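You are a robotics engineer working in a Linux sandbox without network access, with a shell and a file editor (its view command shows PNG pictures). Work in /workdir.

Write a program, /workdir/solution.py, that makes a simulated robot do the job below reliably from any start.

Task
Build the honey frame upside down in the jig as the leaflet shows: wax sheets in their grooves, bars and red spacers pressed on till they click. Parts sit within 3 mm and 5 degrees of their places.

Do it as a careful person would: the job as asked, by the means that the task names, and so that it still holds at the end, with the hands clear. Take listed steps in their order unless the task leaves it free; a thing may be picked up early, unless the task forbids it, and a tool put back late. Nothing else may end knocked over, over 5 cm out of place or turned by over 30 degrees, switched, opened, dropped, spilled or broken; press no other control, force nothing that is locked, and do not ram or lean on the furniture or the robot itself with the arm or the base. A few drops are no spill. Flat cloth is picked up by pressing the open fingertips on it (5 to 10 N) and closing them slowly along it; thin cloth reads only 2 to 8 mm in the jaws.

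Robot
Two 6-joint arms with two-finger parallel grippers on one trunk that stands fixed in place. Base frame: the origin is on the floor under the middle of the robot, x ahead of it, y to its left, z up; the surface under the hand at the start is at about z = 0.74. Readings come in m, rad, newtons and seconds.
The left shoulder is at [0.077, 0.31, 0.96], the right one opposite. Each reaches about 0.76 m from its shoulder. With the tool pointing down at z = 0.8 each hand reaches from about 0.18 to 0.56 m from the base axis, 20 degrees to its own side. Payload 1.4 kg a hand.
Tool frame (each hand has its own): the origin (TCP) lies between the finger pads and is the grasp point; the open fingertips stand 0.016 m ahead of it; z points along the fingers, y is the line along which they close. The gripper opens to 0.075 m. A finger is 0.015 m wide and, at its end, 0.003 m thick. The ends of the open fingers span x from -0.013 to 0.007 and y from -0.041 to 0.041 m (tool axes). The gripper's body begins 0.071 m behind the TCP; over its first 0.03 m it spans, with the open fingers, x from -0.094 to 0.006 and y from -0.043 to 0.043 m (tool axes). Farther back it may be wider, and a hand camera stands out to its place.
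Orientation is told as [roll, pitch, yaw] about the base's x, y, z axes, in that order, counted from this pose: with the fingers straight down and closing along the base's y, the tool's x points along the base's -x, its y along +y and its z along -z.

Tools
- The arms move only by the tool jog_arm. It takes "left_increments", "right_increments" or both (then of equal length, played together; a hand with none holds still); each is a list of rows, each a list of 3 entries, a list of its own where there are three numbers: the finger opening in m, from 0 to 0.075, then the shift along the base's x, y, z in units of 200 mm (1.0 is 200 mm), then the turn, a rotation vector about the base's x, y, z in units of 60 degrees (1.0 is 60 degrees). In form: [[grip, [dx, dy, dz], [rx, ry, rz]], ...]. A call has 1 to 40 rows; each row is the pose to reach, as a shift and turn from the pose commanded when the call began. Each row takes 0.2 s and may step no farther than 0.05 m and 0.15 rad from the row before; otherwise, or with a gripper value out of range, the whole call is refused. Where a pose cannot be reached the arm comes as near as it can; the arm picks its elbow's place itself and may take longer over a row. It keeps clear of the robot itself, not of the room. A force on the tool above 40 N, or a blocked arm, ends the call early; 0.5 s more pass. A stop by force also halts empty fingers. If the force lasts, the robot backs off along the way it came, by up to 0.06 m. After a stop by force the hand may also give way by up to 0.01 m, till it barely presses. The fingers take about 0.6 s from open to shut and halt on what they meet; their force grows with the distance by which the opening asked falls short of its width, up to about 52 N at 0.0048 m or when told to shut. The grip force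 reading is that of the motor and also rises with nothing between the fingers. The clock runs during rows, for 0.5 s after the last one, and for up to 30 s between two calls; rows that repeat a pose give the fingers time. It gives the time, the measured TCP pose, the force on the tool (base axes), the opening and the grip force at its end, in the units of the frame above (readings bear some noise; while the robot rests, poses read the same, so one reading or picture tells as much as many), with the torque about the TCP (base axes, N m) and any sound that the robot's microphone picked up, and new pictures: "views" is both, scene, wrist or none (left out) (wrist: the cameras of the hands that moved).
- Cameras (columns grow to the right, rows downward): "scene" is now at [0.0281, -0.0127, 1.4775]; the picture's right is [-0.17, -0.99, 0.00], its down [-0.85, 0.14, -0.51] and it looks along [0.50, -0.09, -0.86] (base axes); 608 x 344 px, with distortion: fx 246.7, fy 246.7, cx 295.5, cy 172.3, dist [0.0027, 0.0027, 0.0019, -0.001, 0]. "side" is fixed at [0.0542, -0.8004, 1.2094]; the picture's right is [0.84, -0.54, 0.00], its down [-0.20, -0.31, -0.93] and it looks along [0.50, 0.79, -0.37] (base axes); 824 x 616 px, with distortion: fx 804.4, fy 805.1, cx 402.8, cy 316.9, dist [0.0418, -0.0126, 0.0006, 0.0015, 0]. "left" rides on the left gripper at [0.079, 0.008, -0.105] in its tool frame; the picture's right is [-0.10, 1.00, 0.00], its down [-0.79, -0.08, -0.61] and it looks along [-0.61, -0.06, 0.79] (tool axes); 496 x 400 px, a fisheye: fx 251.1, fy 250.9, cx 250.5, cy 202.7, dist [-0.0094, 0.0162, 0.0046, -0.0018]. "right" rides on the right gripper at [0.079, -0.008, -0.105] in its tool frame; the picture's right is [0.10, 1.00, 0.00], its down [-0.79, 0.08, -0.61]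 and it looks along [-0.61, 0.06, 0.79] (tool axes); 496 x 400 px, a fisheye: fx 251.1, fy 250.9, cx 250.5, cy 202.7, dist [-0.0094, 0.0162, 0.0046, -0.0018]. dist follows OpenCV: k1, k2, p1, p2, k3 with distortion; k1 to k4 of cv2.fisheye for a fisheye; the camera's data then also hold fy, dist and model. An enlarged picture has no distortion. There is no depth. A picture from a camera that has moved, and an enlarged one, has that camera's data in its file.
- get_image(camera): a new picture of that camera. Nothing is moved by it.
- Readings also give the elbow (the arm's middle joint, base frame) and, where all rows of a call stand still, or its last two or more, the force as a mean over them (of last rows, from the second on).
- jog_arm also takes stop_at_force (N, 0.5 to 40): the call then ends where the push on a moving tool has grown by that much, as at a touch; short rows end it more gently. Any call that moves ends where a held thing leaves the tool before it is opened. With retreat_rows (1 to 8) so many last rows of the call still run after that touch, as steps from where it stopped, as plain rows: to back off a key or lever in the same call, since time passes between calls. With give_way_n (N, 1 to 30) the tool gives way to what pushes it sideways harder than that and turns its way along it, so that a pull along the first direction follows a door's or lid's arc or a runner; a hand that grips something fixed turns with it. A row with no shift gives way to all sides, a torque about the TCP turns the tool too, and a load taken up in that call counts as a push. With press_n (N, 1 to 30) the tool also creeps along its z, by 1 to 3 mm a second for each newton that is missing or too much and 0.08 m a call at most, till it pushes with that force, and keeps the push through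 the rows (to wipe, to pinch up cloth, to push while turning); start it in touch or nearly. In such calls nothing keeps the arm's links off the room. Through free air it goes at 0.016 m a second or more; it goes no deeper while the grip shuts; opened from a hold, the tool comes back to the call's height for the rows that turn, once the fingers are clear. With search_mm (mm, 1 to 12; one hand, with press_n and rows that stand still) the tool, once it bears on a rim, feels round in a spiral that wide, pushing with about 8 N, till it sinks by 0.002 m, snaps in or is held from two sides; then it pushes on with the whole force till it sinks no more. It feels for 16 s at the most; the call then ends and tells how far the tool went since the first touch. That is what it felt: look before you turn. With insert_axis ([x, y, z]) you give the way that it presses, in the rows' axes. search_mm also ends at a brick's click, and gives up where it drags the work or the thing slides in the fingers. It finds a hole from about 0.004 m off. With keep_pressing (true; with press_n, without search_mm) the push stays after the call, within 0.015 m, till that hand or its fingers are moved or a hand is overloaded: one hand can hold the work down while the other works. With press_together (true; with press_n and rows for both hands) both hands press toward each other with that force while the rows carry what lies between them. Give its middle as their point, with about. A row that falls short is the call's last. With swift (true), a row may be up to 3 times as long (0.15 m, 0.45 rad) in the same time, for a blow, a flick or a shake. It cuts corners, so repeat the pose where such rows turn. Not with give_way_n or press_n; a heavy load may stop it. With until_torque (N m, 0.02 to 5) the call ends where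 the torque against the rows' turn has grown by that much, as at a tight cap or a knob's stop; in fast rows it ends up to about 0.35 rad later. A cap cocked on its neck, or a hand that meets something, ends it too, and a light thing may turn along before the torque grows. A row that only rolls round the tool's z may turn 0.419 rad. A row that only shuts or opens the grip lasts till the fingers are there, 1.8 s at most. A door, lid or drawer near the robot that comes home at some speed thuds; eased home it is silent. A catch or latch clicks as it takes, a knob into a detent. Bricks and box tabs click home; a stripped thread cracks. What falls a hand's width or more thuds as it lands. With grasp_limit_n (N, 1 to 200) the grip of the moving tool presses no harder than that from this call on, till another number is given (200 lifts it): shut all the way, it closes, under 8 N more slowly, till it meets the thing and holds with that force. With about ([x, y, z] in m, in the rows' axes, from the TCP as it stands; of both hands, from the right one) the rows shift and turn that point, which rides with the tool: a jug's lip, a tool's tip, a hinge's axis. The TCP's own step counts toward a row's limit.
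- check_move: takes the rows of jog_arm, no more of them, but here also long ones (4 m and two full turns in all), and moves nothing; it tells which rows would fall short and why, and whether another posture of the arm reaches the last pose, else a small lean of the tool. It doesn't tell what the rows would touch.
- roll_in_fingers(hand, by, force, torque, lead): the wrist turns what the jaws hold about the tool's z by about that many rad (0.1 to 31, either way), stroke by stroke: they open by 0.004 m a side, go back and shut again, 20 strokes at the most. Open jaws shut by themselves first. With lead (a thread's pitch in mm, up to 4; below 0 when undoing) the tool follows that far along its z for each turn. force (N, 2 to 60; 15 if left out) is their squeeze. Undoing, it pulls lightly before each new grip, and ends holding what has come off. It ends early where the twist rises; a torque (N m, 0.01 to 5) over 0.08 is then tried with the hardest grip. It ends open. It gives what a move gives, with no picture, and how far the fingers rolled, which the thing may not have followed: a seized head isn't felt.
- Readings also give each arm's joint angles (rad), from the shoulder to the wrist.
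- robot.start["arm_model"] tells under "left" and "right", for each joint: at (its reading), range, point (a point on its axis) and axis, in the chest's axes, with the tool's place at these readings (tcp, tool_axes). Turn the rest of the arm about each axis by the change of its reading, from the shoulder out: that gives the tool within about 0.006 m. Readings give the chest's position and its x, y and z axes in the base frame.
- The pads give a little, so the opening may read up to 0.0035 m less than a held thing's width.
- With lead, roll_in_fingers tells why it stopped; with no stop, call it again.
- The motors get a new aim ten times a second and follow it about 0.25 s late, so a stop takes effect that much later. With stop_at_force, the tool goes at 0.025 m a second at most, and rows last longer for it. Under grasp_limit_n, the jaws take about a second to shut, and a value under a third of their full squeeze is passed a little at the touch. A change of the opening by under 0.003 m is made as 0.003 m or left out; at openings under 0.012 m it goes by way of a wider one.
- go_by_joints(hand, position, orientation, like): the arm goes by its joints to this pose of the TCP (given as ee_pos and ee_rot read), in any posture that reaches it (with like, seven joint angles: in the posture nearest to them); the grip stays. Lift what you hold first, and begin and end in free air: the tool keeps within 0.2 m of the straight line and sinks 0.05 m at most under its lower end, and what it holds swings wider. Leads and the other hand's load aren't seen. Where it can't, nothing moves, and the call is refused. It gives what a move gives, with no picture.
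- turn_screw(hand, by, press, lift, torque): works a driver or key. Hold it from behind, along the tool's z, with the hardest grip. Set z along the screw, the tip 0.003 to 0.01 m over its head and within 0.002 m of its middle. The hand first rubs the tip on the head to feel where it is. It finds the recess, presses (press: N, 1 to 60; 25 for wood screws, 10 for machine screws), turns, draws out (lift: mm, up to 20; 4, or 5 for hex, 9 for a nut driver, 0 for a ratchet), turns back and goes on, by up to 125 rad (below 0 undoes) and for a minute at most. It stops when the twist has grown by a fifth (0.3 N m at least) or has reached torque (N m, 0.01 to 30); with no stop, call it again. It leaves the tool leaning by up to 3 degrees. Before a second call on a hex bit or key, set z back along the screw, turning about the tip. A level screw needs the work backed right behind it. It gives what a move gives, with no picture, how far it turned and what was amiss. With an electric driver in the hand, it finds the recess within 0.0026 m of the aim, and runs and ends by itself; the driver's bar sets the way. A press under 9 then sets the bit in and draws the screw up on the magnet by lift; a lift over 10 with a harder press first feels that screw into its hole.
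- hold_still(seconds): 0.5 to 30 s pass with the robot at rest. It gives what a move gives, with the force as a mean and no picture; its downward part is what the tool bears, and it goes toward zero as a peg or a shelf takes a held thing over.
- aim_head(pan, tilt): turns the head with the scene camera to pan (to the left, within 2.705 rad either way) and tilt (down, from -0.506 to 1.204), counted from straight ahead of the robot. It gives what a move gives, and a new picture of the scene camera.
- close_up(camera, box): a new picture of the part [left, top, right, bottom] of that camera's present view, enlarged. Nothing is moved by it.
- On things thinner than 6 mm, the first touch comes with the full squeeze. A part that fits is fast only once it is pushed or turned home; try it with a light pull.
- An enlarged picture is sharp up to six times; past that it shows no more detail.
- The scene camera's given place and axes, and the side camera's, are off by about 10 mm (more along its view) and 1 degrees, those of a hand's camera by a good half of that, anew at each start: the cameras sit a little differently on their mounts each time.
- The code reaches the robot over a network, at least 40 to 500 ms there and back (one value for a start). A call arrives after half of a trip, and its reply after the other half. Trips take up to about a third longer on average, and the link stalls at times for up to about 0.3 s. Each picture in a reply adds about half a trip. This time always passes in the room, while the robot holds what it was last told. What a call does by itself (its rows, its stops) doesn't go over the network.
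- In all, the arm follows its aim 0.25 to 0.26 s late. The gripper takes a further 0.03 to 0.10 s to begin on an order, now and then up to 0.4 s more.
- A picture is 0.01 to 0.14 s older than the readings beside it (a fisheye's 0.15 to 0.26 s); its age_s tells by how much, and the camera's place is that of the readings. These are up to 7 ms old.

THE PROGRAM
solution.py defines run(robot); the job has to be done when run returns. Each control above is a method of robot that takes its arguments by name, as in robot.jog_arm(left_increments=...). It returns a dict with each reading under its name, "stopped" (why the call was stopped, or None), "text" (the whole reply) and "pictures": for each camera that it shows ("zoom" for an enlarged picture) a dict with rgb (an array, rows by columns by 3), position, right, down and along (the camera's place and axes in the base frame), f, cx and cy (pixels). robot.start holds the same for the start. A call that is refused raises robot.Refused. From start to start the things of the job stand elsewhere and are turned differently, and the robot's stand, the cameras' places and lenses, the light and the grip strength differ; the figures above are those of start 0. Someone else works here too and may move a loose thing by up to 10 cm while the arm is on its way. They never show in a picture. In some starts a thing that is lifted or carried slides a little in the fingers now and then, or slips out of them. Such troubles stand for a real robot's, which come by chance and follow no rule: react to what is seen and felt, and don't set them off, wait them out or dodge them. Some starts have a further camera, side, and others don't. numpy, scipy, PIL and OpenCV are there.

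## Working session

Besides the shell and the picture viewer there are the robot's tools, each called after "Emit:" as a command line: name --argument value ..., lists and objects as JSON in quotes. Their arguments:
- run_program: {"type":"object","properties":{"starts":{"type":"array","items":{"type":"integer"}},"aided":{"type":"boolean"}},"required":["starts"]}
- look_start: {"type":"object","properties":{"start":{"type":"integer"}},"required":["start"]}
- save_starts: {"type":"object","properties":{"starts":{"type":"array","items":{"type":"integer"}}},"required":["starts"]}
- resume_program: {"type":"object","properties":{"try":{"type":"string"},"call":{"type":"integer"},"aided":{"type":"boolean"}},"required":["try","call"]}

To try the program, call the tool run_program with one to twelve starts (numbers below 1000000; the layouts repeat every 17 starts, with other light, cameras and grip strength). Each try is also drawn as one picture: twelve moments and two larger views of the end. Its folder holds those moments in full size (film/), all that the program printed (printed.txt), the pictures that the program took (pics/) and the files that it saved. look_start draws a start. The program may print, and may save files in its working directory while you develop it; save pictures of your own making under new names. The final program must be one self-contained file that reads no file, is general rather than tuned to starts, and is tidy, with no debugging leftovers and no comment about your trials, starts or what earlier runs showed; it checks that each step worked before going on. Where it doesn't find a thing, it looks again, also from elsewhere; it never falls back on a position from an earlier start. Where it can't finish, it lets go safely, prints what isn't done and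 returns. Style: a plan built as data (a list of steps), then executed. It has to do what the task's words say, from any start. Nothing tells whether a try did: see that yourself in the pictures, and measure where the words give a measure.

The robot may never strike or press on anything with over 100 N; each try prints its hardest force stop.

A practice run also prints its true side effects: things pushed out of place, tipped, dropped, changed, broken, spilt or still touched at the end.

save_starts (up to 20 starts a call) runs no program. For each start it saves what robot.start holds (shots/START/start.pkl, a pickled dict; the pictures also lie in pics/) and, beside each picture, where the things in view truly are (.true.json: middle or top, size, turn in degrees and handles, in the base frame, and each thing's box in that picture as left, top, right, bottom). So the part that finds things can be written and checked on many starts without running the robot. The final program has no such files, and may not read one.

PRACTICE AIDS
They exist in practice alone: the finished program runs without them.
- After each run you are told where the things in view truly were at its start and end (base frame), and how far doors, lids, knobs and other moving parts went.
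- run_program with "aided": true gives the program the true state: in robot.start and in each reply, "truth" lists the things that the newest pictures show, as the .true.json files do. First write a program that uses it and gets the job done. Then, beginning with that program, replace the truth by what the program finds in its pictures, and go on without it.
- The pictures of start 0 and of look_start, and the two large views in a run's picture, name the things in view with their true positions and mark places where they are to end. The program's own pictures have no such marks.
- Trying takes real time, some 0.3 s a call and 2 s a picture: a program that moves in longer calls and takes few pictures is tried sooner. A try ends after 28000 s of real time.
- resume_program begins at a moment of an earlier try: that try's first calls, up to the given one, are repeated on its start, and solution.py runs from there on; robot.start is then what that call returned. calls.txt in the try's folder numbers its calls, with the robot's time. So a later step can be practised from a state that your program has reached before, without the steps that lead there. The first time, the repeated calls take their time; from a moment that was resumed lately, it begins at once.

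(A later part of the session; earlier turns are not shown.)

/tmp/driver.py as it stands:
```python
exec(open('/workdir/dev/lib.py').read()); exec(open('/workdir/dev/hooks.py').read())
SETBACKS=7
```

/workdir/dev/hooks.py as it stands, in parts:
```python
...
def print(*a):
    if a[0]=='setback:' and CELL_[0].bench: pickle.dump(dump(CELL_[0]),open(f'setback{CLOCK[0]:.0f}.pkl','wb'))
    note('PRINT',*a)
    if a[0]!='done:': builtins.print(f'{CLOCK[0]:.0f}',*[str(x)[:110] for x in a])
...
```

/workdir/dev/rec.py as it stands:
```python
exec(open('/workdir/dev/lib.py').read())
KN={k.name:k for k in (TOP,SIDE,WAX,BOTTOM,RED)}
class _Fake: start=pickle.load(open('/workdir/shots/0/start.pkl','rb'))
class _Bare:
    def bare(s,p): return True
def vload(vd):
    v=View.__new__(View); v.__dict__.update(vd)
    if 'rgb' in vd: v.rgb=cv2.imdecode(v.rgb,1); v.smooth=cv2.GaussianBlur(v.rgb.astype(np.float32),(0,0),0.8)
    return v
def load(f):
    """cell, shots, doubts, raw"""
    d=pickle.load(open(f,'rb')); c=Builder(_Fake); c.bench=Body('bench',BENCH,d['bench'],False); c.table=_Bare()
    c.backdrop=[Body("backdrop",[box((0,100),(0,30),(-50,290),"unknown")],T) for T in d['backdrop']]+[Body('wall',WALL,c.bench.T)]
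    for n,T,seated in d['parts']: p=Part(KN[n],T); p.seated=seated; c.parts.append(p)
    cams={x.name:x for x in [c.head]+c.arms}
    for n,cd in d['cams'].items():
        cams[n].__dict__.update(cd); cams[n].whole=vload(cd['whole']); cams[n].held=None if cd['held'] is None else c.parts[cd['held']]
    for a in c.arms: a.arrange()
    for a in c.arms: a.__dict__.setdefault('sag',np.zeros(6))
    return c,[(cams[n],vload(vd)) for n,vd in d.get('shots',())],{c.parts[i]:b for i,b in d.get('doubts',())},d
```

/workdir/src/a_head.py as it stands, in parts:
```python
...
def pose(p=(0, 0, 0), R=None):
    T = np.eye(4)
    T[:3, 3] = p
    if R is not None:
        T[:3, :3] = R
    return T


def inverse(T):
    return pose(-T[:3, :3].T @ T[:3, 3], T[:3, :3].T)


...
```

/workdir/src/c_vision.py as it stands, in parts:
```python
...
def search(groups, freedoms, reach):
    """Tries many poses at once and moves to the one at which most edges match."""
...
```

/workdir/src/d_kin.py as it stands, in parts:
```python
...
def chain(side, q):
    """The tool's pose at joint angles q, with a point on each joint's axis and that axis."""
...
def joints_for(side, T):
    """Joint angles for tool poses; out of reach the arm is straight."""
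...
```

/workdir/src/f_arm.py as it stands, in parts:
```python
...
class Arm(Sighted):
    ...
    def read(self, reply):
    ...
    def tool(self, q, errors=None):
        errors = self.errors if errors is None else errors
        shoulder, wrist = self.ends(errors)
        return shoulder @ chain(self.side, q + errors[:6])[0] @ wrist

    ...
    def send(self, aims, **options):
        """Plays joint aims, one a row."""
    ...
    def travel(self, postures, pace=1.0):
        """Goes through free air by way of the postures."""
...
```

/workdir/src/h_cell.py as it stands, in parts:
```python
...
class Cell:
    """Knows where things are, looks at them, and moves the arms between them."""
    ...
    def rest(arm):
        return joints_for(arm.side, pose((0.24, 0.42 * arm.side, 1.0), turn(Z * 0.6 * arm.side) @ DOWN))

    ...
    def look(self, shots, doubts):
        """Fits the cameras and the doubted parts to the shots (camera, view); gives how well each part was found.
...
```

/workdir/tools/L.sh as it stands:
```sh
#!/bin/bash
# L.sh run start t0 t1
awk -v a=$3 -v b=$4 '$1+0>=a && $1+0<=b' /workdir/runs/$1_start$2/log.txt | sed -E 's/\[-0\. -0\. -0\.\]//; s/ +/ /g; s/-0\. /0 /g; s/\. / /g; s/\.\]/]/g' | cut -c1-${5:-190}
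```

Emit:
resume_program --try "028_start35" --call 82

```text
start 35: the program ran to its end; ended at 207 s after 11 calls; force stops 0; side effects: none; picture: runs/029_start35/film.png
truly, at the start (base frame, m): grooved top bar middle [0.556, -0.136, 0.748], turned -86.0 degrees; wax foundation sheet middle [0.451, -0.435, 0.804], turned -90.0 degrees; wax foundation sheet middle [0.509, -0.435, 0.804], turned -90.0 degrees; side bar middle [0.54, 0.305, 0.816], turned -90.0 degrees; side bar middle [0.54, 0.255, 0.816], turned -90.0 degrees; side bar middle [0.54, 0.205, 0.816], turned -90.0 degrees; thin bottom bar middle [0.653, -0.107, 0.745], turned -103.0 degrees; frame spacer middle [0.62, 0.275, 0.747], turned 95.0 degrees; frame spacer middle [0.296, 0.083, 0.747], turned -70.0 degrees
truly, at the end (base frame, m): grooved top bar middle [0.465, -0.08, 0.768], turned -90.0 degrees; wax foundation sheet middle [0.451, -0.435, 0.804], turned -90.0 degrees; wax foundation sheet middle [0.509, -0.435, 0.804], turned -90.0 degrees; side bar middle [0.54, 0.305, 0.816], turned -90.0 degrees; side bar middle [0.54, 0.255, 0.816], turned -90.0 degrees; side bar middle [0.54, 0.205, 0.816], turned -90.0 degrees; thin bottom bar middle [0.653, -0.107, 0.745], turned -103.0 degrees; frame spacer middle [0.62, 0.275, 0.747], turned 95.0 degrees; frame spacer middle [0.296, 0.083, 0.747], turned -70.0 degrees; beeswax cake middle [0.8, 0.34, 0.756], turned -90.0 degrees; honey frame leaflet middle [0.826, -0.111, 0.873], turned -91.0 degrees
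aim [100, 881, -511, -203, -1179, -1902] sag [0, 0, 0, 0, 0, 0] 0
q [100, 894, -531, -221, -1174, -1911] q-aim [0, 13, -21, -19, 5, -8] F [ 7.1  2.6 -0.7] [-101, 894, 0, 1040, 1347, 396, -1909] left joints allow a turn about the tool's z of: [0.0, -0.873]
q [100, 894, -485, -242, -1176, -1899] q-aim [0, 5, 0, -5, 3, 3] F [4.9 2.2 0.3] [-101, 895, 0, 1082, 1335, 396, -1904] left joints allow a turn about the tool's z of: [0.0, -1.047]
q [100, 899, -460, -267, -1180, -1901] q-aim [0, 2, 0, 3, -1, 1] F [ 2.   1.2 -0.2] [-101, 901, 0, 1108, 1307, 393, -1904] left joints allow a turn about the tool's z of: [0.0, -1.396]
q [100, 908, -446, -289, -1178, -1905] q-aim [-1, 3, -3, 6, 1, -2] F [-0.8 -0.6 -0.2] [-101, 909, 0, 1124, 1283, 393, -1908] left joints allow a turn about the tool's z of: [0.0, -4.014]
q [100, 882, -517, -227, -1177, -1902] q-aim [0, 1, -6, -24, 2, 1] F [ 0.8  0.  -1.2] [-101, 883, 0, 1052, 1347, 393, -1904] left joints allow a turn about the tool's z of: [0.0, -0.873]
q [101, 875, -618, -228, -1176, -1903] q-aim [0, 7, -10, -134, 4, 0] F [-1.4 -3.7 -1.8] [-101, 874, 0, 955, 1342, 394, -1902] left joints allow a turn about the tool's z of: [0.175, -0.349]
q [98, 877, -607, -236, -1177, -1894] q-aim [-2, 8, 1, -42, 2, 9] F [ 5.2  1.7 -0.3] [-99, 878, 0, 960, 1340, 394, -1897] left joints allow a turn about the tool's z of: [0.175, -0.698]
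q [99, 880, -617, -291, -1177, -1906] q-aim [-2, 11, -10, 3, 2, -4] F [3.7 1.4 1.6] [-99, 878, 0, 955, 1279, 393, -1906] left joints allow a turn about the tool's z of: [0.175, -0.873]
q [102, 882, -614, -235, -1075, -1911] q-aim [1, 13, -6, -142, 4, -8] F [-0.5 -2.6 -3.1] [-103, 881, 0, 958, 1335, 496, -1911] left joints allow a turn about the tool's z of: [0.0, -0.349]
q [100, 873, -608, -238, -1175, -1753] q-aim [0, 4, 0, -145, 4, -1] F [-1.3 -3.4 -2.4] [-101, 876, 0, 956, 1342, 396, -1759] left joints allow a turn about the tool's z of: [0.175, -0.349]
q [101, 875, -622, -236, -1175, -1903] q-aim [1, 6, -14, -143, 4, 0] F [-6.2 -6.1 -3.4] [-101, 876, 0, 946, 1340, 394, -1906] left joints allow a turn about the tool's z of: [0.0, -0.349]
```

```bash
cd /workdir; python3 - <<'E'
import re,glob,numpy as np
rows=[]
for f in sorted(glob.glob('runs/02[2-8]_start*/log.txt')):
    for l in open(f):
        m=re.search(r'travel ([lr]) \d+ \[([^\]]*)\] \[([^\]]*)\]',l)
        if m:
            q=np.array(m[2].split(),float); e=np.array(m[3].split(),float)
            if len(q)==6 and len(e)==6: rows.append((f[5:-8],l.split()[0],m[1],q,e))
print(len(rows))
sel=[r for r in rows if r[3][3]>-0.42 and abs(r[3][4])>0.5]
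sel.sort(key=lambda r:-abs(r[3][4]))
for r in sel[:70]: print(r[0],r[1],r[2],r[3],r[4], 'q4=%.3f'%(r[3][3]+r[4][3]/1e3))
E
```

```text
1502
024_start1 151.8 l [ 0.1   0.92 -0.55 -0.15 -1.18 -1.97] [ -7. -19.  11. -90.  16.  12.] q4=-0.240
028_start35 161.0 l [ 0.1   0.88 -0.51 -0.2  -1.18 -1.9 ] [ -5. -15.   9. -26.  18.  17.] q4=-0.226
028_start35 237.3 l [ 0.11  0.9  -0.52 -0.18 -1.18 -1.95] [  4. -16.   6. -43.  12.   7.] q4=-0.223
026_start33 579.4 r [ 0.11  0.67 -0.03 -0.41 -1.14 -1.78] [ 11. -15.  22.   0.  11. -25.] q4=-0.410
025_start12 433.9 r [ 0.11  0.67 -0.03 -0.38 -1.13 -1.82] [  2.   8. -39.  47.  11. -15.] q4=-0.333
028_start39 495.9 l [-0.01  0.46 -0.29 -0.26 -1.13 -1.55] [ -5.  17. -15.   8.  18.  10.] q4=-0.252
028_start35 420.2 l [ 0.21  1.05 -0.57 -0.16 -1.07  1.05] [   5. -121.  202. -132.   -1.   85.] q4=-0.292
028_start36 449.7 r [ 0.24  0.75 -0.16 -0.12 -1.07 -1.96] [ -4. -15.  -3.  -9.  17.  11.] q4=-0.129
024_start10 32.3 l [-1.16  1.09 -0.41 -0.3   1.06 -0.76] [  6. -14.   0.  -3. -16.   4.] q4=-0.303
028_start44 33.0 l [-1.15  1.14 -0.5  -0.22  1.05 -0.75] [  3.  -9.   1.  -2. -14.   3.] q4=-0.222
026_start25 400.8 r [ 0.24  0.62 -0.02 -0.3  -1.03 -1.95] [  9.   2. -18.  39.  12. -22.] q4=-0.261
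028_start42 599.6 r [ 0.23  0.62 -0.02 -0.31 -1.02 -1.95] [  5. -16.   4.   9.  10.   1.] q4=-0.301
028_start35 321.6 l [ 0.1   0.87 -0.56 -0.21 -1.01 -1.86] [  3. -24.  37. -23.  15.  23.] q4=-0.233
024_start14 32.8 l [-1.15  1.08 -0.38 -0.3   0.99 -0.81] [  5.  -8. -11.   1. -17.   6.] q4=-0.299
028_start41 422.8 r [ 0.19  0.63 -0.03 -0.33 -0.99 -1.99] [ -5. -20.   6.  -6.  -9.  15.] q4=-0.336
024_start1 32.5 l [-1.14  1.1  -0.43 -0.36  0.98 -0.81] [  4. -14.  -8.   3. -14.   5.] q4=-0.357
028_start35 34.9 l [-1.19  1.08 -0.42 -0.3   0.97 -0.69] [  4. -12.   7.  -6. -14.   8.] q4=-0.306
025_start15 57.8 r [ 1.08  1.07 -0.42 -0.29 -0.95  0.14] [ -3. -14.   4.   0.   9.  -3.] q4=-0.290
028_start45 286.5 l [ 0.08  0.87 -0.56 -0.26 -0.95 -1.73] [  0. -11. -24.  31.   7. -10.] q4=-0.229
025_start11 273.4 l [ 0.08  0.89 -0.61 -0.23 -0.94 -1.74] [-4. -8. -2.  6. 13.  5.] q4=-0.224
026_start28 329.5 l [ 0.08  0.87 -0.56 -0.26 -0.94 -1.74] [  -6.   19. -118.   64.   -8.   63.] q4=-0.196
025_start15 553.8 r [-0.32  0.73 -0.23 -0.09  0.93  1.97] [  4.  -8. -13.   5.  -7.  -2.] q4=-0.085
025_start4 727.1 r [ 0.18  0.44 -0.31 -0.41  0.9   1.27] [ -4.  13. -26.  10. -13.  -9.] q4=-0.400
025_start15 658.4 r [-0.19  0.86 -0.53 -0.12  0.89  1.75] [  5.  -3. -25.  15.  -4.   1.] q4=-0.105
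025_start3 679.5 r [ 0.18  0.49 -0.37 -0.35  0.89  1.34] [ -6.  -1. -16.  15. -15.  -0.] q4=-0.335
025_start3 808.3 l [ 0.45  1.15 -0.63 -0.31 -0.89 -1.83] [ -4. -11.  -8.   8.   3.  11.] q4=-0.302
025_start6 570.7 r [ 0.18  0.47 -0.34 -0.38  0.89  1.26] [ -7.  -4. -10.   5. -14. -12.] q4=-0.375
026_start23 1205.8 r [ 0.18  0.48 -0.35 -0.36  0.89  1.27] [ -6. -12.  -9.  -0. -10. -18.] q4=-0.360
026_start25 493.3 r [ 0.15  0.75 -0.33 -0.31 -0.89 -1.73] [  7.  -3. -35.  27.   8.  -8.] q4=-0.283
026_start33 689.1 r [ 0.03  0.8  -0.41 -0.34 -0.89 -1.57] [ -3. -18.   0.  -7.  13.  16.] q4=-0.347
028_start37 877.2 r [ 0.18  0.51 -0.4  -0.33  0.89  1.34] [ -4.  -6. -18.  11. -16.  -1.] q4=-0.319
028_start37 1008.9 l [ 0.46  1.15 -0.63 -0.31 -0.89 -1.83] [ -7. -19.   8.  -6.  12.  14.] q4=-0.316
028_start42 746.0 r [ 0.15  0.75 -0.33 -0.33 -0.89 -1.72] [ -4. -10.  -9.  16.   5.  10.] q4=-0.314
025_start12 547.6 r [ 0.02  0.79 -0.39 -0.36 -0.88 -1.57] [  9.  -1. -27.  18.   5.  -2.] q4=-0.342
026_start17 925.5 r [ 0.18  0.52 -0.42 -0.31  0.88  1.29] [ -5.   3. -30.  16.  -6.  -5.] q4=-0.294
028_start40 617.3 r [ 0.18  0.48 -0.35 -0.36  0.88  1.27] [ -6.  18. -18.   4. -13. -12.] q4=-0.356
026_start20 1024.0 r [ 0.19  0.52 -0.53 -0.22  0.87  1.34] [ -6.   2. -32.  19.  -8.  -3.] q4=-0.201
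028_start34 654.5 r [ 0.19  0.5  -0.39 -0.33  0.87  1.28] [ -6.  -1. -23.  11.  -6.  -3.] q4=-0.319
025_start12 583.0 r [ 0.18  0.52 -0.41 -0.31  0.86  1.3 ] [ -5.  -1. -27.  16.  -5.  -7.] q4=-0.294
026_start17 885.3 r [ 0.01  0.78 -0.37 -0.38 -0.86 -1.56] [ -1.  -6. -17.   6.   2.   7.] q4=-0.374
028_start36 550.9 r [ 0.13  0.83 -0.47 -0.2  -0.86 -1.64] [ -1.  -8. -10.  16.   6.   1.] q4=-0.184
028_start39 557.8 r [-0.22  0.78 -0.39 -0.23  0.86  1.86] [ 6. -7. -8.  4. -8. -9.] q4=-0.226
026_start33 725.3 r [ 0.19  0.54 -0.44 -0.29  0.85  1.29] [ -6.  -2. -16.   8. -14.  -4.] q4=-0.282
028_start34 614.6 r [ 0.    0.77 -0.37 -0.38 -0.85 -1.56] [  4. -12.  -4.  18.   5.   6.] q4=-0.362
026_start20 981.0 r [ 0.01  0.77 -0.36 -0.39 -0.84 -1.52] [ 10.  -8. -27.  14.   8.   5.] q4=-0.376
028_start41 514.1 r [ 0.12  0.77 -0.37 -0.31 -0.84 -1.8 ] [  6. -12.  -4.   3.   9.  13.] q4=-0.307
025_start3 641.7 r [ 0.01  0.77 -0.36 -0.39 -0.83 -1.51] [  6. -22.   2. -11.  15.  12.] q4=-0.401
028_start37 843.7 r [ 0.01  0.77 -0.36 -0.39 -0.83 -1.51] [  3. -11. -24.  15.  16.  11.] q4=-0.375
025_start10 640.5 r [ 0.1   0.45 -0.37 -0.26  0.81  1.43] [ -6.  -6. -12.   5.  -4.   2.] q4=-0.255
026_start17 218.7 r [-0.32  0.51 -0.03 -0.32  0.8   1.96] [ -4. -11.   5.   3.  -5. -11.] q4=-0.317
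028_start40 199.7 r [-0.33  0.48  0.01 -0.35  0.8   1.95] [ -2. -11.   7.   3. -13. -13.] q4=-0.347
024_start0 195.2 r [-0.32  0.5  -0.01 -0.34  0.79  1.95] [ -3. -13.  10.  -1.  -4. -16.] q4=-0.341
028_start34 208.1 r [-0.32  0.51 -0.03 -0.32  0.79  1.96] [ -6. -12.   3.  11.  -1.  -8.] q4=-0.309
028_start39 32.0 l [-0.69  0.77 -0.31 -0.38  0.79  0.24] [  6. -12.   5.  -5. -15.  -9.] q4=-0.385
026_start30 614.6 r [ 0.23  0.45 -0.37 -0.38  0.78  1.33] [ -5.  -4. -18.   7.  -6.  -2.] q4=-0.373
028_start35 54.7 r [ 0.66  0.78 -0.3  -0.35 -0.78 -0.12] [-6. -6. -7.  2. 16.  4.] q4=-0.348
028_start39 143.8 l [-0.15  0.95 -0.52 -0.34  0.78  1.8 ] [ -5.  -6. -14.   9. -10.  -2.] q4=-0.331
028_start43 953.2 r [ 0.22  0.46 -0.36 -0.37  0.78  1.3 ] [ -4.  -3.  -5.   5. -11.  -9.] q4=-0.365
028_start41 28.8 l [-0.76  0.96 -0.64 -0.15  0.76  0.33] [  5. -12.   4.  -4. -15.  -8.] q4=-0.154
024_start10 51.2 r [ 0.61  0.69 -0.25 -0.39 -0.75 -0.63] [ -6. -15.  14. -12.  15.  11.] q4=-0.402
026_start17 58.3 r [ 0.67  0.82 -0.48 -0.16 -0.75 -1.24] [ -5. -11.   4.  -2.  10.   7.] q4=-0.162
027_start17 54.3 r [ 0.67  0.82 -0.5  -0.15 -0.75 -1.24] [ -7. -17.   1. -15.  15.  16.] q4=-0.165
024_start6 47.6 r [ 0.7   0.89 -0.57 -0.15 -0.74 -0.78] [ -6. -15.   9.  -7.   9.   5.] q4=-0.157
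025_start15 39.2 l [-0.61  0.77 -0.35 -0.29  0.74  0.62] [  8.  -7.   0.  -4. -15. -13.] q4=-0.294
026_start23 57.6 r [ 0.7   0.85 -0.5  -0.2  -0.74 -0.75] [ -4. -11.   5.  -0.  13.   7.] q4=-0.200
026_start30 47.9 r [ 0.75  0.94 -0.6  -0.16 -0.74 -0.21] [ -6. -14.   7.  -7.  11.   7.] q4=-0.167
027_start23 58.8 r [ 0.73  0.93 -0.58 -0.17 -0.74 -0.27] [ -6. -14.   3.  -0.  16.   5.] q4=-0.170
027_start30 51.4 r [ 0.75  0.93 -0.59 -0.18 -0.74 -0.22] [ -7. -10.  -8.   1.  14.   2.] q4=-0.179
028_start40 50.0 r [ 0.73  0.93 -0.58 -0.17 -0.74 -0.3 ] [ -7. -12.   2.  -6.  14.   9.] q4=-0.176
028_start43 55.2 r [ 0.74  0.96 -0.64 -0.14 -0.74 -0.27] [ -4. -17.  11. -13.  11.   4.] q4=-0.153
```

```bash
cd /workdir; cat > solution.py <<'E'
exec(open('/workdir/dev/lib.py').read())
def run(robot):
    c=Cell(robot)
    for a in c.arms:
        print(a.name,'q6:',(-1.95,-1.3,-0.65,0,0.65,1.3,1.95))
        for i,q5 in enumerate((-1.45,-1.2,-0.95,-0.7,0.7,0.95,1.2,1.45)):
            row=[]
            for q6 in (-1.95,-1.3,-0.65,0,0.65,1.3,1.95)[::(-1)**i]:
                q=vec(0.1*a.side,0.2,-0.3,-0.55,q5,q6)
                try:
                    a.travel([q],1.3); q[3]=-0.06; a.send([a.aim+(q-a.aim)*k/5 for k in (1,2,3,4,5,5)]); row.append('%5.0f'%(a.q[3]*1e3))
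                    if np.abs(np.delete(a.q-q,3)).max()>0.04: row[-1]+='!'
                    q[3]=-0.55; a.travel([q],2)
                except Trouble as e: row.append('  T  ')
            print(q5,*row[::(-1)**i])
        a.travel([c.rest(a)])
E
```

```text
(no output)
```

Emit:
run_program --starts '[35,36]'

```text
start 35: the program ran to its end; ended at 697 s after 341 calls; force stops 0; side effects: none; picture: runs/030_start35/film.png
truly, at the start (base frame, m): grooved top bar middle [0.556, -0.136, 0.748], turned -86.0 degrees; wax foundation sheet middle [0.451, -0.435, 0.804], turned -90.0 degrees; wax foundation sheet middle [0.509, -0.435, 0.804], turned -90.0 degrees; side bar middle [0.54, 0.305, 0.816], turned -90.0 degrees; side bar middle [0.54, 0.255, 0.816], turned -90.0 degrees; side bar middle [0.54, 0.205, 0.816], turned -90.0 degrees; thin bottom bar middle [0.653, -0.107, 0.745], turned -103.0 degrees; frame spacer middle [0.62, 0.275, 0.747], turned 95.0 degrees; frame spacer middle [0.296, 0.083, 0.747], turned -70.0 degrees
truly, at the end (base frame, m): grooved top bar middle [0.556, -0.136, 0.748], turned -86.0 degrees; wax foundation sheet middle [0.451, -0.435, 0.804], turned -90.0 degrees; wax foundation sheet middle [0.509, -0.435, 0.804], turned -90.0 degrees; side bar middle [0.54, 0.305, 0.816], turned -90.0 degrees; side bar middle [0.54, 0.255, 0.816], turned -90.0 degrees; side bar middle [0.54, 0.205, 0.816], turned -90.0 degrees; thin bottom bar middle [0.653, -0.107, 0.745], turned -103.0 degrees; frame spacer middle [0.62, 0.275, 0.747], turned 95.0 degrees; frame spacer middle [0.296, 0.083, 0.747], turned -70.0 degrees
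left q6: (-1.95, -1.3, -0.65, 0, 0.65, 1.3, 1.95)
-1.45   -33   -67   -92   -77   -81   -65  -133
-1.2   -99   -98   -98   -98  -102   -96  -102
-0.95  -119  -118  -114  -119  -115  -115  -120
-0.7  -125  -127  -124  -123  -124  -124  -127
0.7  -154  -155  -154  -153  -157  -155  -154
0.95  -161  -167  -164  -163  -161  -164  -161
1.2  -179  -181  -186  -184  -184  -179  -181
1.45  -256  -276  -250  -255  -248  -248  -246
right q6: (-1.95, -1.3, -0.65, 0, 0.65, 1.3, 1.95)
-1.45   -56   -99   -35  -101   -82   -68   -40
-1.2   -72   -66   -65   -72   -84   -64   -48
-0.95   -60   -63   -67   -64   -76   -70   -63
-0.7   -59   -73   -69   -67   -61   -69   -72
0.7   -63   -62   -67   -65   -74   -66   -75
0.95   -62   -56   -55   -63   -73   -54   -66
1.2   -66   -55   -62   -66   -60   -77   -46
1.45   -86   -76  -121!   -72  -107!   -58   -81

start 36: the program ran to its end; ended at 704 s after 341 calls; force stops 0; side effects: none; picture: runs/030_start36/film.png
truly, at the start (base frame, m): grooved top bar middle [0.555, 0.039, 0.748], turned -85.0 degrees; wax foundation sheet middle [0.451, -0.335, 0.804], turned -90.0 degrees; wax foundation sheet middle [0.509, -0.335, 0.804], turned -90.0 degrees; side bar middle [0.54, 0.405, 0.816], turned -90.0 degrees; side bar middle [0.54, 0.355, 0.816], turned -90.0 degrees; side bar middle [0.54, 0.305, 0.816], turned -90.0 degrees; thin bottom bar middle [0.605, 0.02, 0.755], turned -90.0 degrees; frame spacer middle [0.388, 0.475, 0.747], turned 145.0 degrees; frame spacer middle [0.301, 0.297, 0.747], turned -119.0 degrees
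truly, at the end (base frame, m): grooved top bar middle [0.555, 0.039, 0.748], turned -85.0 degrees; wax foundation sheet middle [0.451, -0.335, 0.804], turned -90.0 degrees; wax foundation sheet middle [0.509, -0.335, 0.804], turned -90.0 degrees; side bar middle [0.54, 0.405, 0.816], turned -90.0 degrees; side bar middle [0.54, 0.355, 0.816], turned -90.0 degrees; side bar middle [0.54, 0.305, 0.816], turned -90.0 degrees; thin bottom bar middle [0.605, 0.02, 0.755], turned -90.0 degrees; frame spacer middle [0.388, 0.475, 0.747], turned 145.0 degrees; frame spacer middle [0.301, 0.297, 0.747], turned -119.0 degrees
left q6: (-1.95, -1.3, -0.65, 0, 0.65, 1.3, 1.95)
-1.45   -80  -127!   -95   -62   -55   -82  -112
-1.2   -82   -76   -77   -67   -62   -66   -54
-0.95   -66   -80   -71   -67   -60   -64   -61
-0.7   -68   -71   -56   -71   -66   -62   -57
0.7   -63   -74   -77   -64   -61   -69   -66
0.95   -71   -69   -67   -71   -65   -68   -63
1.2   -70   -93   -60   -66   -66   -56   -61
1.45   -84   -69   -79   -53   -81  -107   -66
right q6: (-1.95, -1.3, -0.65, 0, 0.65, 1.3, 1.95)
-1.45   -98  -114!   -35   -77   -59   -39   -37
-1.2   -67   -53   -59   -59   -62   -45   -46
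-0.95   -70   -59   -62   -73   -53   -63   -64
-0.7   -56   -60   -66   -54   -70   -65   -65
0.7   -73   -66   -57   -55   -64   -62   -66
0.95   -64   -69   -65   -47   -58   -65   -75
1.2   -59   -54   -64   -54   -54   -65   -67
1.45  -146  -171  -160  -151  -146  -148  -149
```

```bash
cd /workdir; cp /tmp/driver.py solution.py; cat > /tmp/t1.py <<'E'
exec(open('/workdir/dev/rec.py').read())
import glob
np.set_printoptions(precision=3,suppress=True)
for f,y0 in [(f'runs/028_start35/v{k:03d}.pkl',-0.08) for k in (2,3,11,13,15,19,21)]:
    c,sh,db,raw=load(f); c.look(sh,db); a=c.arms[0]
    W=pose((0.465,y0,0.74))@inverse(c.bench.T)
    print(f[-8:],'q',a.q,'true',joints_for(1,W@a.T),'myworld',joints_for(1,a.T),'gap',gap(chain(1,a.q)[0],W@a.T)*np.r_[[1e3]*3,[57.3]*3])
print(np.degrees(a.errors[:6]),a.errors[6:12],a.errors[12:18])
for q5 in (-1.2,-.7,.7,1.2,1.45):
    q=vec(.1,.2,-.3,-.139-.017*np.tan(q5),q5,0); print(q5,joints_for(1,W@a.tool(q)))
E
python3 /tmp/t1.py; python3 -c "
import pickle,numpy as np
s=pickle.load(open('/workdir/shots/1/start.pkl','rb'))
for j in s['arm_model']['left']['joints'] if isinstance(s['arm_model']['left'],dict) and 'joints' in s['arm_model']['left'] else [s['arm_model']['left']]: print(j)"
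```

```text
v002.pkl q [-0.241  0.564 -0.069 -0.883 -0.694 -0.648] true [-0.207  0.697 -0.264 -0.66  -0.707 -0.655] myworld [-0.215  0.719 -0.302 -0.645 -0.707 -0.654] gap [ 2.779 13.521 -9.348  1.361  8.849  1.463]
v003.pkl q [-1.182  1.071 -0.416 -0.308  0.958 -0.686] true [-1.094  1.113 -0.469 -0.242  0.965 -0.783] myworld [-1.093  1.126 -0.495 -0.239  0.968 -0.796] gap [29.825 25.058 -0.806  6.735  4.027  1.929]
v011.pkl q [ 0.095  0.866 -0.502 -0.229 -1.161 -1.885] true [ 0.099  1.059 -0.837  0.042 -1.179 -1.853] myworld [ 0.088  1.096 -0.909  0.068 -1.18  -1.844] gap [ 7.932  1.22  -0.714 -1.718  8.911  1.161]
v013.pkl q [ 0.113  0.881 -0.517 -0.221 -1.169 -1.941] true [ 0.122  1.047 -0.803  0.011 -1.188 -1.9  ] myworld [ 0.111  1.08  -0.869  0.033 -1.189 -1.89 ] gap [ 7.129  3.577 -0.907 -1.865  8.371  1.638]
v015.pkl q [ 0.104  0.847 -0.526 -0.234 -0.998 -1.832] true [ 0.112  1.036 -0.848  0.027 -1.017 -1.807] myworld [ 0.101  1.075 -0.924  0.057 -1.018 -1.8  ] gap [ 4.322  2.1   -2.191 -1.875  8.45   1.408]
v019.pkl q [ 0.213  0.933 -0.369 -0.293 -1.068  1.134] true [ 0.212  1.086 -0.644 -0.053 -1.083  1.172] myworld [ 0.2    1.111 -0.693 -0.037 -1.085  1.182] gap [19.19   2.579  4.294 -2.339  8.379  1.189]
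v021.pkl q [ 0.209  0.993 -0.393 -0.286 -1.071  1.122] true [ 0.21   1.137 -0.651 -0.062 -1.088  1.165] myworld [ 0.198  1.162 -0.701 -0.045 -1.09   1.174] gap [18.32   3.273  3.376 -2.256  8.182  1.484]
[ 0.298  0.118  1.281  6.88  -1.092  0.425] [ 0.037 -0.002 -0.     0.005  0.     0.006] [-0.001 -0.001  0.001  0.    -0.002  0.001]
-1.2 [ 0.1    0.321 -0.426 -0.004 -1.21   0.066]
-0.7 [ 0.101  0.334 -0.443  0.009 -0.71   0.03 ]
0.7 [ 0.105  0.342 -0.455  0.009  0.69   0.018]
1.2 [ 0.106  0.347 -0.465 -0.003  1.19   0.025]
1.45 [ 0.106  0.359 -0.484 -0.061  1.441  0.054]
{'at': [-0.46286, 0.09948, 0.0, 1.82544, 1.20742, 1.58424, -0.47229], 'range': [[-2.58309, 3.01942], [-1.53589, 2.05949], [0.0, 0.0], [0.03491, 3.05433], [-1.53589, 1.53589], [0.03491, 3.10669], [-2.05949, 2.05949]], 'point': [[0.06, 0.3, -0.0409], [0.0779, 0.3089, 0.0], [0.0779, 0.3089, 0.0], [0.1014, 0.3206, 0.2627], [0.3256, 0.4325, 0.234], [0.3615, 0.4505, 0.1604], [0.3263, 0.4334, 0.1247]], 'axis': [[0.0, 0.0, -1.0], [-0.4465, 0.8948, 0.0], [0.0, 0.0, 0.0], [-0.4465, 0.8948, 0.0], [-0.4465, 0.8948, 0.0], [0.8947, 0.4465, 0.0093], [-0.0023, -0.0161, 0.9999]], 'slides': [False, False, False, False, False, False, False], 'tcp': [0.2826, 0.4359, -0.0064], 'tool_axes': [[-1.0, 0.0094, -0.0022], [0.0094, 0.9998, 0.0161], [0.0023, 0.0161, -0.9999]]}
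```

```bash
cd /workdir; tools/L.sh 028 44 140 420 200
```

```text
 154.5 travel l 1 [0.59 -0.04 0.22 -0.18 0 0.01] [-7 7 14 -13 9 7] w19.8 F[0.7 -0.6 -1.6]
 161.1 travel r 2 [1.06 1.2 -0.71 -1.6 -0.99 -0.43] [-3 -10 -31 25 3 7] w30.6 F[0.3 0.6 0.8]
 161.1 v011 r:0.95/29 d4.7 s:0.87/29 d0.2 | side bar 0.50 0.77/8 [75.8 285.1 6 0 0 0 ] mv0.8 f12 t0.9
 166.3 steady r [1 1.8 5.2 0 -0.1 -0.4] miss2.6 w30.6 F[2.1 3.3 1.1] 5s
 168.7 slide r [0.8 2.2 4.2 0.5 -0.5 -0.4] miss2.6 w30.6 F[-5.6 -8.7 1.2]
 184.9 steady r [1 1.8 2.3 0.5 -0.3 -0.1] miss2.2 w30.6 F[-3.7 -5.9 0.9] 16s
 186.7 jaws r 0 w8.6 F[-0.1 -0.3 -0.5] 33.4
 186.7 == grasp done TRUE [75 286 76] yaw -90.0 tilt 0 est [75.8 285.1 76 ]
 189.9 slide r [1.3 2 5.1 0.5 -0.2 0.1] miss3.9 w8.6 F[-3.6 -5.4 -1.8]
 189.9 v012 r:1.00/10 d3.1 s:0.00/0 d0.0 | side bar 0.43 0.60/17 [74.2 288.5 51 1.1 -0.8 0.3] mv3.4 f12 t0.8
 189.9 == lift done purchase 11.0 TRUE [75 288 121] yaw -89.0 tilt 1 est [73.3 287.1 121 ]
 203.9 travel r 1 [0.24 0.03 1.17 -2.56 -0.24 0.01] [4 -7 -15 36 -6 -11] w8.6 F[3.6 0.9 -0.8]
 211.8 travel l 1 [-0.78 0.81 0 -1.78 -0.47 -0.54] [5 -16 11 11 7 5] w19.8 F[-0.2 -0.3 1 ]
 211.8 v013 l:0.90/109 d4.6 r:0.85/97 d5.6 s:0.64/120 d0.3 | side bar 0.45 0.49/43 [-1.2 -169.5 50.5 -3.3 1.3 -0.4] mv6.1 f15 t1.1
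 220.6 steady r [1.1 0.8 0.3 -0.2 0.4 0 ] miss0.6 w8.6 F[-0.3 -0.6 -1.1] 9s
 220.6 v014 l:0.86/126 d0.8 r:0.81/124 d1.3 s:0.64/115 d0.5 | side bar 0.52 0.63/42 [0.7 -176.4 41.7 -4.2 1.1 0 ] mv0.5 f15 t1.1
 224.5 part [-0.7 -176.2 33.4 -4 0.3 -0.1] w8.6 F[0.4 -0.4 2.1]
 226.9 part [-2.8 -171.8 29.5 -3.7 0.6 0 ] [0 0.7 -1 ] w8.6 F[0.9 -0.6 1.7]
 229.7 part [-1.9 -173.8 21.7 -0.2 0.4 -0.2] w8.6 F[0.3 0.8 2.3]
 231.7 part [-1.2 -174.2 20.9 0.1 0.1 0 ] w8.6 F[-3.4 -0.5 5.1]
 231.7 == put done purchase 10.5 TRUE [1 -173 91] yaw -90.0 tilt 1 est [-1.1 -174.3 90.9]
 234.3 slide r [-2 1.1 -1.7 0.2 0.8 -0.1] miss4.0 w8.6 F[0.9 -0.4 4.6] push 7
 237.7 >> stopped in row 10 (right hand): the arm was blocked; the commanded pose is now the measured one
 239.9 == press done clicks 0 TRUE [1 -173 91] yaw -90.0 tilt 1 est [0.6 -173.1 90.8]
 241.1 jaws r 23 w22.3 F[-1.5 -0.1 1.5] 0.0
 243.7 slide r [-5.1 -0.3 -8.5 0.1 2.1 -0.1] miss5.7 w22.3 F[1.4 0.1 1.1]
 243.7 == let_go done TRUE [0 -173 91] yaw -90.0 tilt 0 est [0.6 -173.1 90.8]
 243.7 v015 l:0.83/154 d1.5 r:0.86/217 d1.2 s:0.60/99 d0.7 | side bar 0.51 0.68/98 [-0.7 -172.6 20 0.5 0.8 -0.2] mv1.1 f15 t1.2
 243.7 ### press side bar [0 0 0] r0.27@[0,0,80] w9 t0 k0
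 258.1 travel r 4 [0.1 0.67 -0.48 -0.26 0.04 -0.09] [-4 18 8 7 2 -2] w30.6 F[-7.8 -1.1 -2.4]
 258.1 v016 r:0.82/238 d1.1 s:0.73/205 d0.8 | side bar 0.51 0.62/136 [0.3 -173.2 21.3 0.1 0.1 0.1] mv1.7 f12 t0.8
 266.4 steady r [-1.7 0.2 -3.3 0.1 0.5 -0.1] miss2.0 w30.6 F[2.3 0.1 0.4] 8s
 270.4 slide r [-1.1 0 -1.7 0 0.8 0 ] miss1.2 w30.6 F[-1.1 -0.3 1.3]
 277.6 steady r [1 -0.1 0.8 0 -0.2 -0.2] miss1.1 w30.6 F[-0.1 0.8 0.4] 7s
 279.4 jaws r 0 w8.3 F[-0.1 -0.3 0.1] 41.3
 279.4 == grasp done TRUE [0 -172 91] yaw -90.0 tilt 0 est [0.5 -173.3 91.3]
 279.4 v017 r:0.84/238 d1.0 s:0.71/193 d0.3 | side bar 0.43 0.56/94 [0.4 -172.9 21.3 -0.4 -0.1 0 ] mv0.3 f12 t0.8
 282.6 part [1 -173.5 20.8 -0.1 -0.2 0.3] w8.3 F[-0.8 -0.8 3.1]
 284.4 slide r [0.2 0.1 -1.2 -0.1 0 0 ] miss0.4 w8.3 F[3.6 -0.4 7.2] push 7
 286.0 slide r [-0.2 0.1 -2.3 -0.1 0.1 0 ] miss0.8 w8.3 F[1.5 -0.3 10.6] push 13
 287.8 slide r [-0.6 -0.7 -3.5 -0.1 0.2 -0.1] miss1.7 w8.3 F[-5.2 -1 12 ] push 17
 289.8 >> heard: snap
 289.8 slide r [-0.2 0.4 -4.8 -0.1 0.2 0.1] miss1.6 w8.3 F[2 -0.5 17 ] push 21
 292.8 == press done clicks 1 TRUE [0 -174 90] yaw -90.0 tilt 0 est [0.8 -174.5 90.8]
 294.2 jaws r 22 w22.3 F[2.2 0 -1 ] 0.1
 298.8 slide r [-0.8 -1 0.4 0 0.2 0 ] miss1.3 w22.3 F[-7.6 -1 -1.7]
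 298.8 == let_go done TRUE [0 -174 90] yaw -90.0 tilt 0 est [0.8 -174.5 90.8]
 298.8 PRINT done: press on the right side bar
 298.8 ##### side bar SEAT [0 0 20 0 0 0] l1.26@[0,0,80] w9 t45 k0 t2.4
 306.8 travel l 2 [-0.17 0.27 0.58 -1.66 0.17 0.09] [9 9 -10 32 -2 17] w31.0 F[2.5 -0.6 -0.7]
 306.8 v018 l:0.85/60 d4.1 s:0.86/94 d0.4 | side bar 0.53 0.67/16 [74.3 334.9 6 0.2 0 0.4] mv0.7 f12 t0.7
 315.0 steady l [1.2 0.2 0.8 0 -0.2 0.1] miss1.3 w31.0 F[0.5 0.5 -0.2] 8s
 318.0 slide l [-1.3 0 -1.8 -0.1 0.4 0.2] miss1.4 w31.0 F[-3.9 0.1 0.8]
 325.2 steady l [-0.6 0.4 0.2 0 -0.1 0 ] miss0.7 w31.0 F[-2 0.3 -0.4] 7s
 327.0 jaws l 0 w8.3 F[-0.1 -0.1 -0.3] 42.4
 327.0 == grasp done TRUE [75 335 76] yaw -90.0 tilt 0 est [74.3 334.7 76 ]
 330.2 slide l [0 0.9 -0.5 0 -0.1 0 ] miss1.0 w8.3 F[0.6 -0.8 -1.5]
 330.2 v019 l:0.86/67 d0.8 s:0.86/48 d0.1 | side bar 0.35 0.49/43 [73.9 334.2 46.2 0.1 0.3 -0.7] mv1.8 f12 t0.7
 330.2 == lift done purchase 10.2 TRUE [74 334 115] yaw -90.0 tilt 0 est [74.3 334.1 116.2]
 338.9 travel l 2 [-0.94 0.84 -0.43 -0.94 0.72 0.71] [7 -10 1 -3 -11 -6] w8.3 F[0.3 2.3 -0.8]
 350.8 travel r 3 [0.1 0.15 1.07 -2.08 0.79 1.14] [-7 -11 14 3 10 6] w22.3 F[-2.4 -1.9 1.2]
 350.8 v020 r:0.87/248 d1.7 l:0.75/285 d2.3 s:0.66/175 d0.5 | side bar 0.55 0.65/75 [1.2 5.8 55.3 3.9 -0.4 0.5] mv2.5 f15 t1.7
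 360.1 steady l [-0.2 0 -0.8 -0.1 0.2 0 ] miss0.5 w8.3 F[0.3 1.1 -0.3] 9s
 360.1 v021 r:0.85/265 d1.1 l:0.81/263 d1.3 s:0.60/143 d0.2 | side bar 0.43 0.53/70 [-1.2 2.3 40.3 4 0 0 ] mv1.0 f15 t1.8
 366.0 steady l [0.7 -0.6 -0.1 0 -0.2 0 ] miss1.1 w8.3 F[1.7 -3.9 -0.7] 6s
 368.2 part [0 3.2 35.8 3.9 -0.1 -0.2] w8.3 F[-1 1.6 0.8]
 371.0 part [-1.5 -1.3 30.3 3.8 0.4 -0.2] [0 -0.7 -1 ] w8.3 F[0.7 -0.2 0.3]
 373.6 part [0.8 0.6 23.8 0 -0.3 0.1] w8.3 F[1.7 -3.2 0.2]
 375.8 part [0.4 -0.5 21.1 -0.1 -0.3 0 ] w8.3 F[-0.9 1 0.5]
 377.6 part [0.4 -0.8 21.5 0 -0.2 -0.1] w8.3 F[-2.8 4.5 -0.6]
 377.6 == put done purchase 10.4 TRUE [1 0 92] yaw -90.0 tilt 0 est [0.2 -0.8 91.5]
 379.6 slide l [-1.7 -0.4 -2.2 0.1 0.5 -0.2] miss2.5 w8.3 F[-0.3 0.1 6.4] push 7
 381.2 >> left hand out of reach, approached as far as the arm can: row 5 (row 5: the arm would meet the other arm; short by 0.012 m and 0.035 rad)
 381.2 slide l [-3.3 -1.1 -3.8 -0.2 0.6 -0.3] miss4.7 w8.3 F[-0.1 -0.2 11.7] push 13
 382.2 >> left hand out of reach, approached as far as the arm can: row 2 (row 2: the arm would meet the other arm; short by 0.021 m and 0.052 rad)
 382.2 slide l [-3.5 -1.5 -3.5 -0.2 0.6 -0.5] miss5.1 w8.3 F[2.1 -2.6 10.1] push 16
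 383.2 >> left hand out of reach, approached as far as the arm can: row 2 (row 2: the arm would meet the other arm; short by 0.032 m and 0.087 rad)
 383.2 slide l [-4.1 -2.5 -3.2 -0.1 0.7 -0.9] miss6.2 w8.3 F[3 -0.8 8.4] push 16
 386.4 == press done clicks 1 TRUE [1 -1 96] yaw -92.0 tilt 1 est [0.7 -3.2 96.9]
 387.9 jaws l 22 w22.3 F[-1.4 3.1 -1.8] 0.6
 391.5 slide l [10.5 -19.1 22.8 -2.7 -3.6 -1.6] miss22.9 w22.3 F[0.5 0.3 -1.5]
 391.5 == let_go done TRUE [-19 -14 118] yaw -85.0 tilt 10 est [0.7 -3.2 96.9]
 391.5 v022 r:0.37/259 d0.0 l:0.34/210 d0.0 s:0.16/60 d0.0 | side bar NOT 0.15 0.19/51 [0 0 20 0 0 0] mv0.0 f35 t3.6 stray right 3 stray side bar 3
 391.5 PRINT setback: the side bar is not seen where it should be
 396.8 jaws l 22 w22.3 F[1.3 -1.5 -0.6] 0.2
 404.9 travel l 2 [0.59 -0.04 0.22 -0.18 0 0.01] [-52 -64 -63 45 -67 96] w22.3 F[4.4 1.3 1.8]
 406.1 jaws r 22 w22.3 F[-0.9 -0.6 0.7] 0.2
 414.4 travel r 2 [-0.59 -0.04 0.22 -0.18 0 -0.01] [3 9 9 -9 9 7] w22.3 F[1.6 -1.9 0.6]
 414.4 find side bar scene v023 False False | 0.53/9@[75,384,76]u1 0.32/-0@[273,102,11]u0 t0
```

```bash
cd /workdir; grep -h '>>' runs/02[5-8]_start*/log.txt | grep -v heard | sed -E 's/^ *[0-9.]+ +>> //; s/[0-9]+(\.[0-9]+)?/N/g' | sort | uniq -c | sort -rn | cut -c1-260; grep -H 'out of reach' runs/02[5-8]_start*/log.txt | sed -E 's/runs.//; s/.log.txt//; s/ +/ /g; s/out of reach, approached as far as the arm can//' | cut -c1-200
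```

```text
     28 the right forearm leant on something, up to N N
     20 right hand out of reach, approached as far as the arm can: row N (row N: the arm would meet the robot's body; short by N m and N rad)
      8 the left forearm leant on something, up to N N
      4 left hand out of reach, approached as far as the arm can: row N (row N: the arm would meet the other arm; short by N m and N rad)
      3 stopped in row N (right hand): the arm was blocked; the commanded pose is now the measured one
      2 stopped in row N (right hand): the held thing left the tool; the commanded pose is now the measured one
      2 left hand out of reach, approached as far as the arm can: row N (row N: the arm would meet the robot's body; short by N m and N rad)
      1 stopped in row N (left hand): the arm was blocked; the commanded pose is now the measured one
      1 left hand out of reach, approached as far as the arm can: row N (row N: joint N at its end (N is at the shoulder); short by N m and N rad)
025_start10: 360.1 >> left hand : row 4 (row 4: the arm would meet the other arm; short by 0.006 m and 0.017 rad)
025_start10: 426.2 >> left hand : row 31 (row 31: joint 4 at its end (1 is at the shoulder); short by 0.007 m and 0.017 rad)
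025_start15:1183.5 >> left hand : row 36 (row 36: the arm would meet the robot's body; short by 0.01 m and 0.0 rad)
026_start28: 109.4 >> left hand : row 3 (row 3: the arm would meet the robot's body; short by 0.006 m and 0.017 rad)
026_start33: 510.0 >> right hand : row 22 (row 22: the arm would meet the robot's body; short by 0.004 m and 0.017 rad)
028_start38:1013.0 >> right hand : row 1 (row 1: the arm would meet the robot's body; short by 0.003 m and 0.017 rad)
028_start38:1013.8 >> right hand : row 1 (row 1: the arm would meet the robot's body; short by 0.02 m and 0.052 rad)
028_start38:1014.8 >> right hand : row 1 (row 1: the arm would meet the robot's body; short by 0.019 m and 0.052 rad)
028_start38:1015.6 >> right hand : row 1 (row 1: the arm would meet the robot's body; short by 0.02 m and 0.052 rad)
028_start38:1026.5 >> right hand : row 2 (row 2: the arm would meet the robot's body; short by 0.009 m and 0.035 rad)
028_start38:1027.5 >> right hand : row 2 (row 2: the arm would meet the robot's body; short by 0.004 m and 0.017 rad)
028_start38:1028.5 >> right hand : row 2 (row 2: the arm would meet the robot's body; short by 0.004 m and 0.017 rad)
028_start38:1070.1 >> right hand : row 1 (row 1: the arm would meet the robot's body; short by 0.005 m and 0.017 rad)
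028_start38:1070.9 >> right hand : row 1 (row 1: the arm would meet the robot's body; short by 0.02 m and 0.052 rad)
028_start38:1071.7 >> right hand : row 1 (row 1: the arm would meet the robot's body; short by 0.02 m and 0.052 rad)
028_start38:1072.5 >> right hand : row 1 (row 1: the arm would meet the robot's body; short by 0.021 m and 0.052 rad)
028_start38:1075.3 >> right hand : row 1 (row 1: the arm would meet the robot's body; short by 0.008 m and 0.052 rad)
028_start38:1076.1 >> right hand : row 1 (row 1: the arm would meet the robot's body; short by 0.03 m and 0.052 rad)
028_start38:1076.9 >> right hand : row 1 (row 1: the arm would meet the robot's body; short by 0.008 m and 0.035 rad)
028_start39: 108.4 >> right hand : row 2 (row 2: the arm would meet the robot's body; short by 0.012 m and 0.0 rad)
028_start39: 177.3 >> right hand : row 1 (row 1: the arm would meet the robot's body; short by 0.004 m and 0.0 rad)
028_start39: 761.4 >> right hand : row 23 (row 23: the arm would meet the robot's body; short by 0.004 m and 0.017 rad)
028_start42: 980.7 >> right hand : row 37 (row 37: the arm would meet the robot's body; short by 0.004 m and 0.052 rad)
028_start42: 981.8 >> right hand : row 1 (row 1: the arm would meet the robot's body; short by 0.013 m and 0.122 rad)
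028_start44: 381.2 >> left hand : row 5 (row 5: the arm would meet the other arm; short by 0.012 m and 0.035 rad)
028_start44: 382.2 >> left hand : row 2 (row 2: the arm would meet the other arm; short by 0.021 m and 0.052 rad)
028_start44: 383.2 >> left hand : row 2 (row 2: the arm would meet the other arm; short by 0.032 m and 0.087 rad)
```

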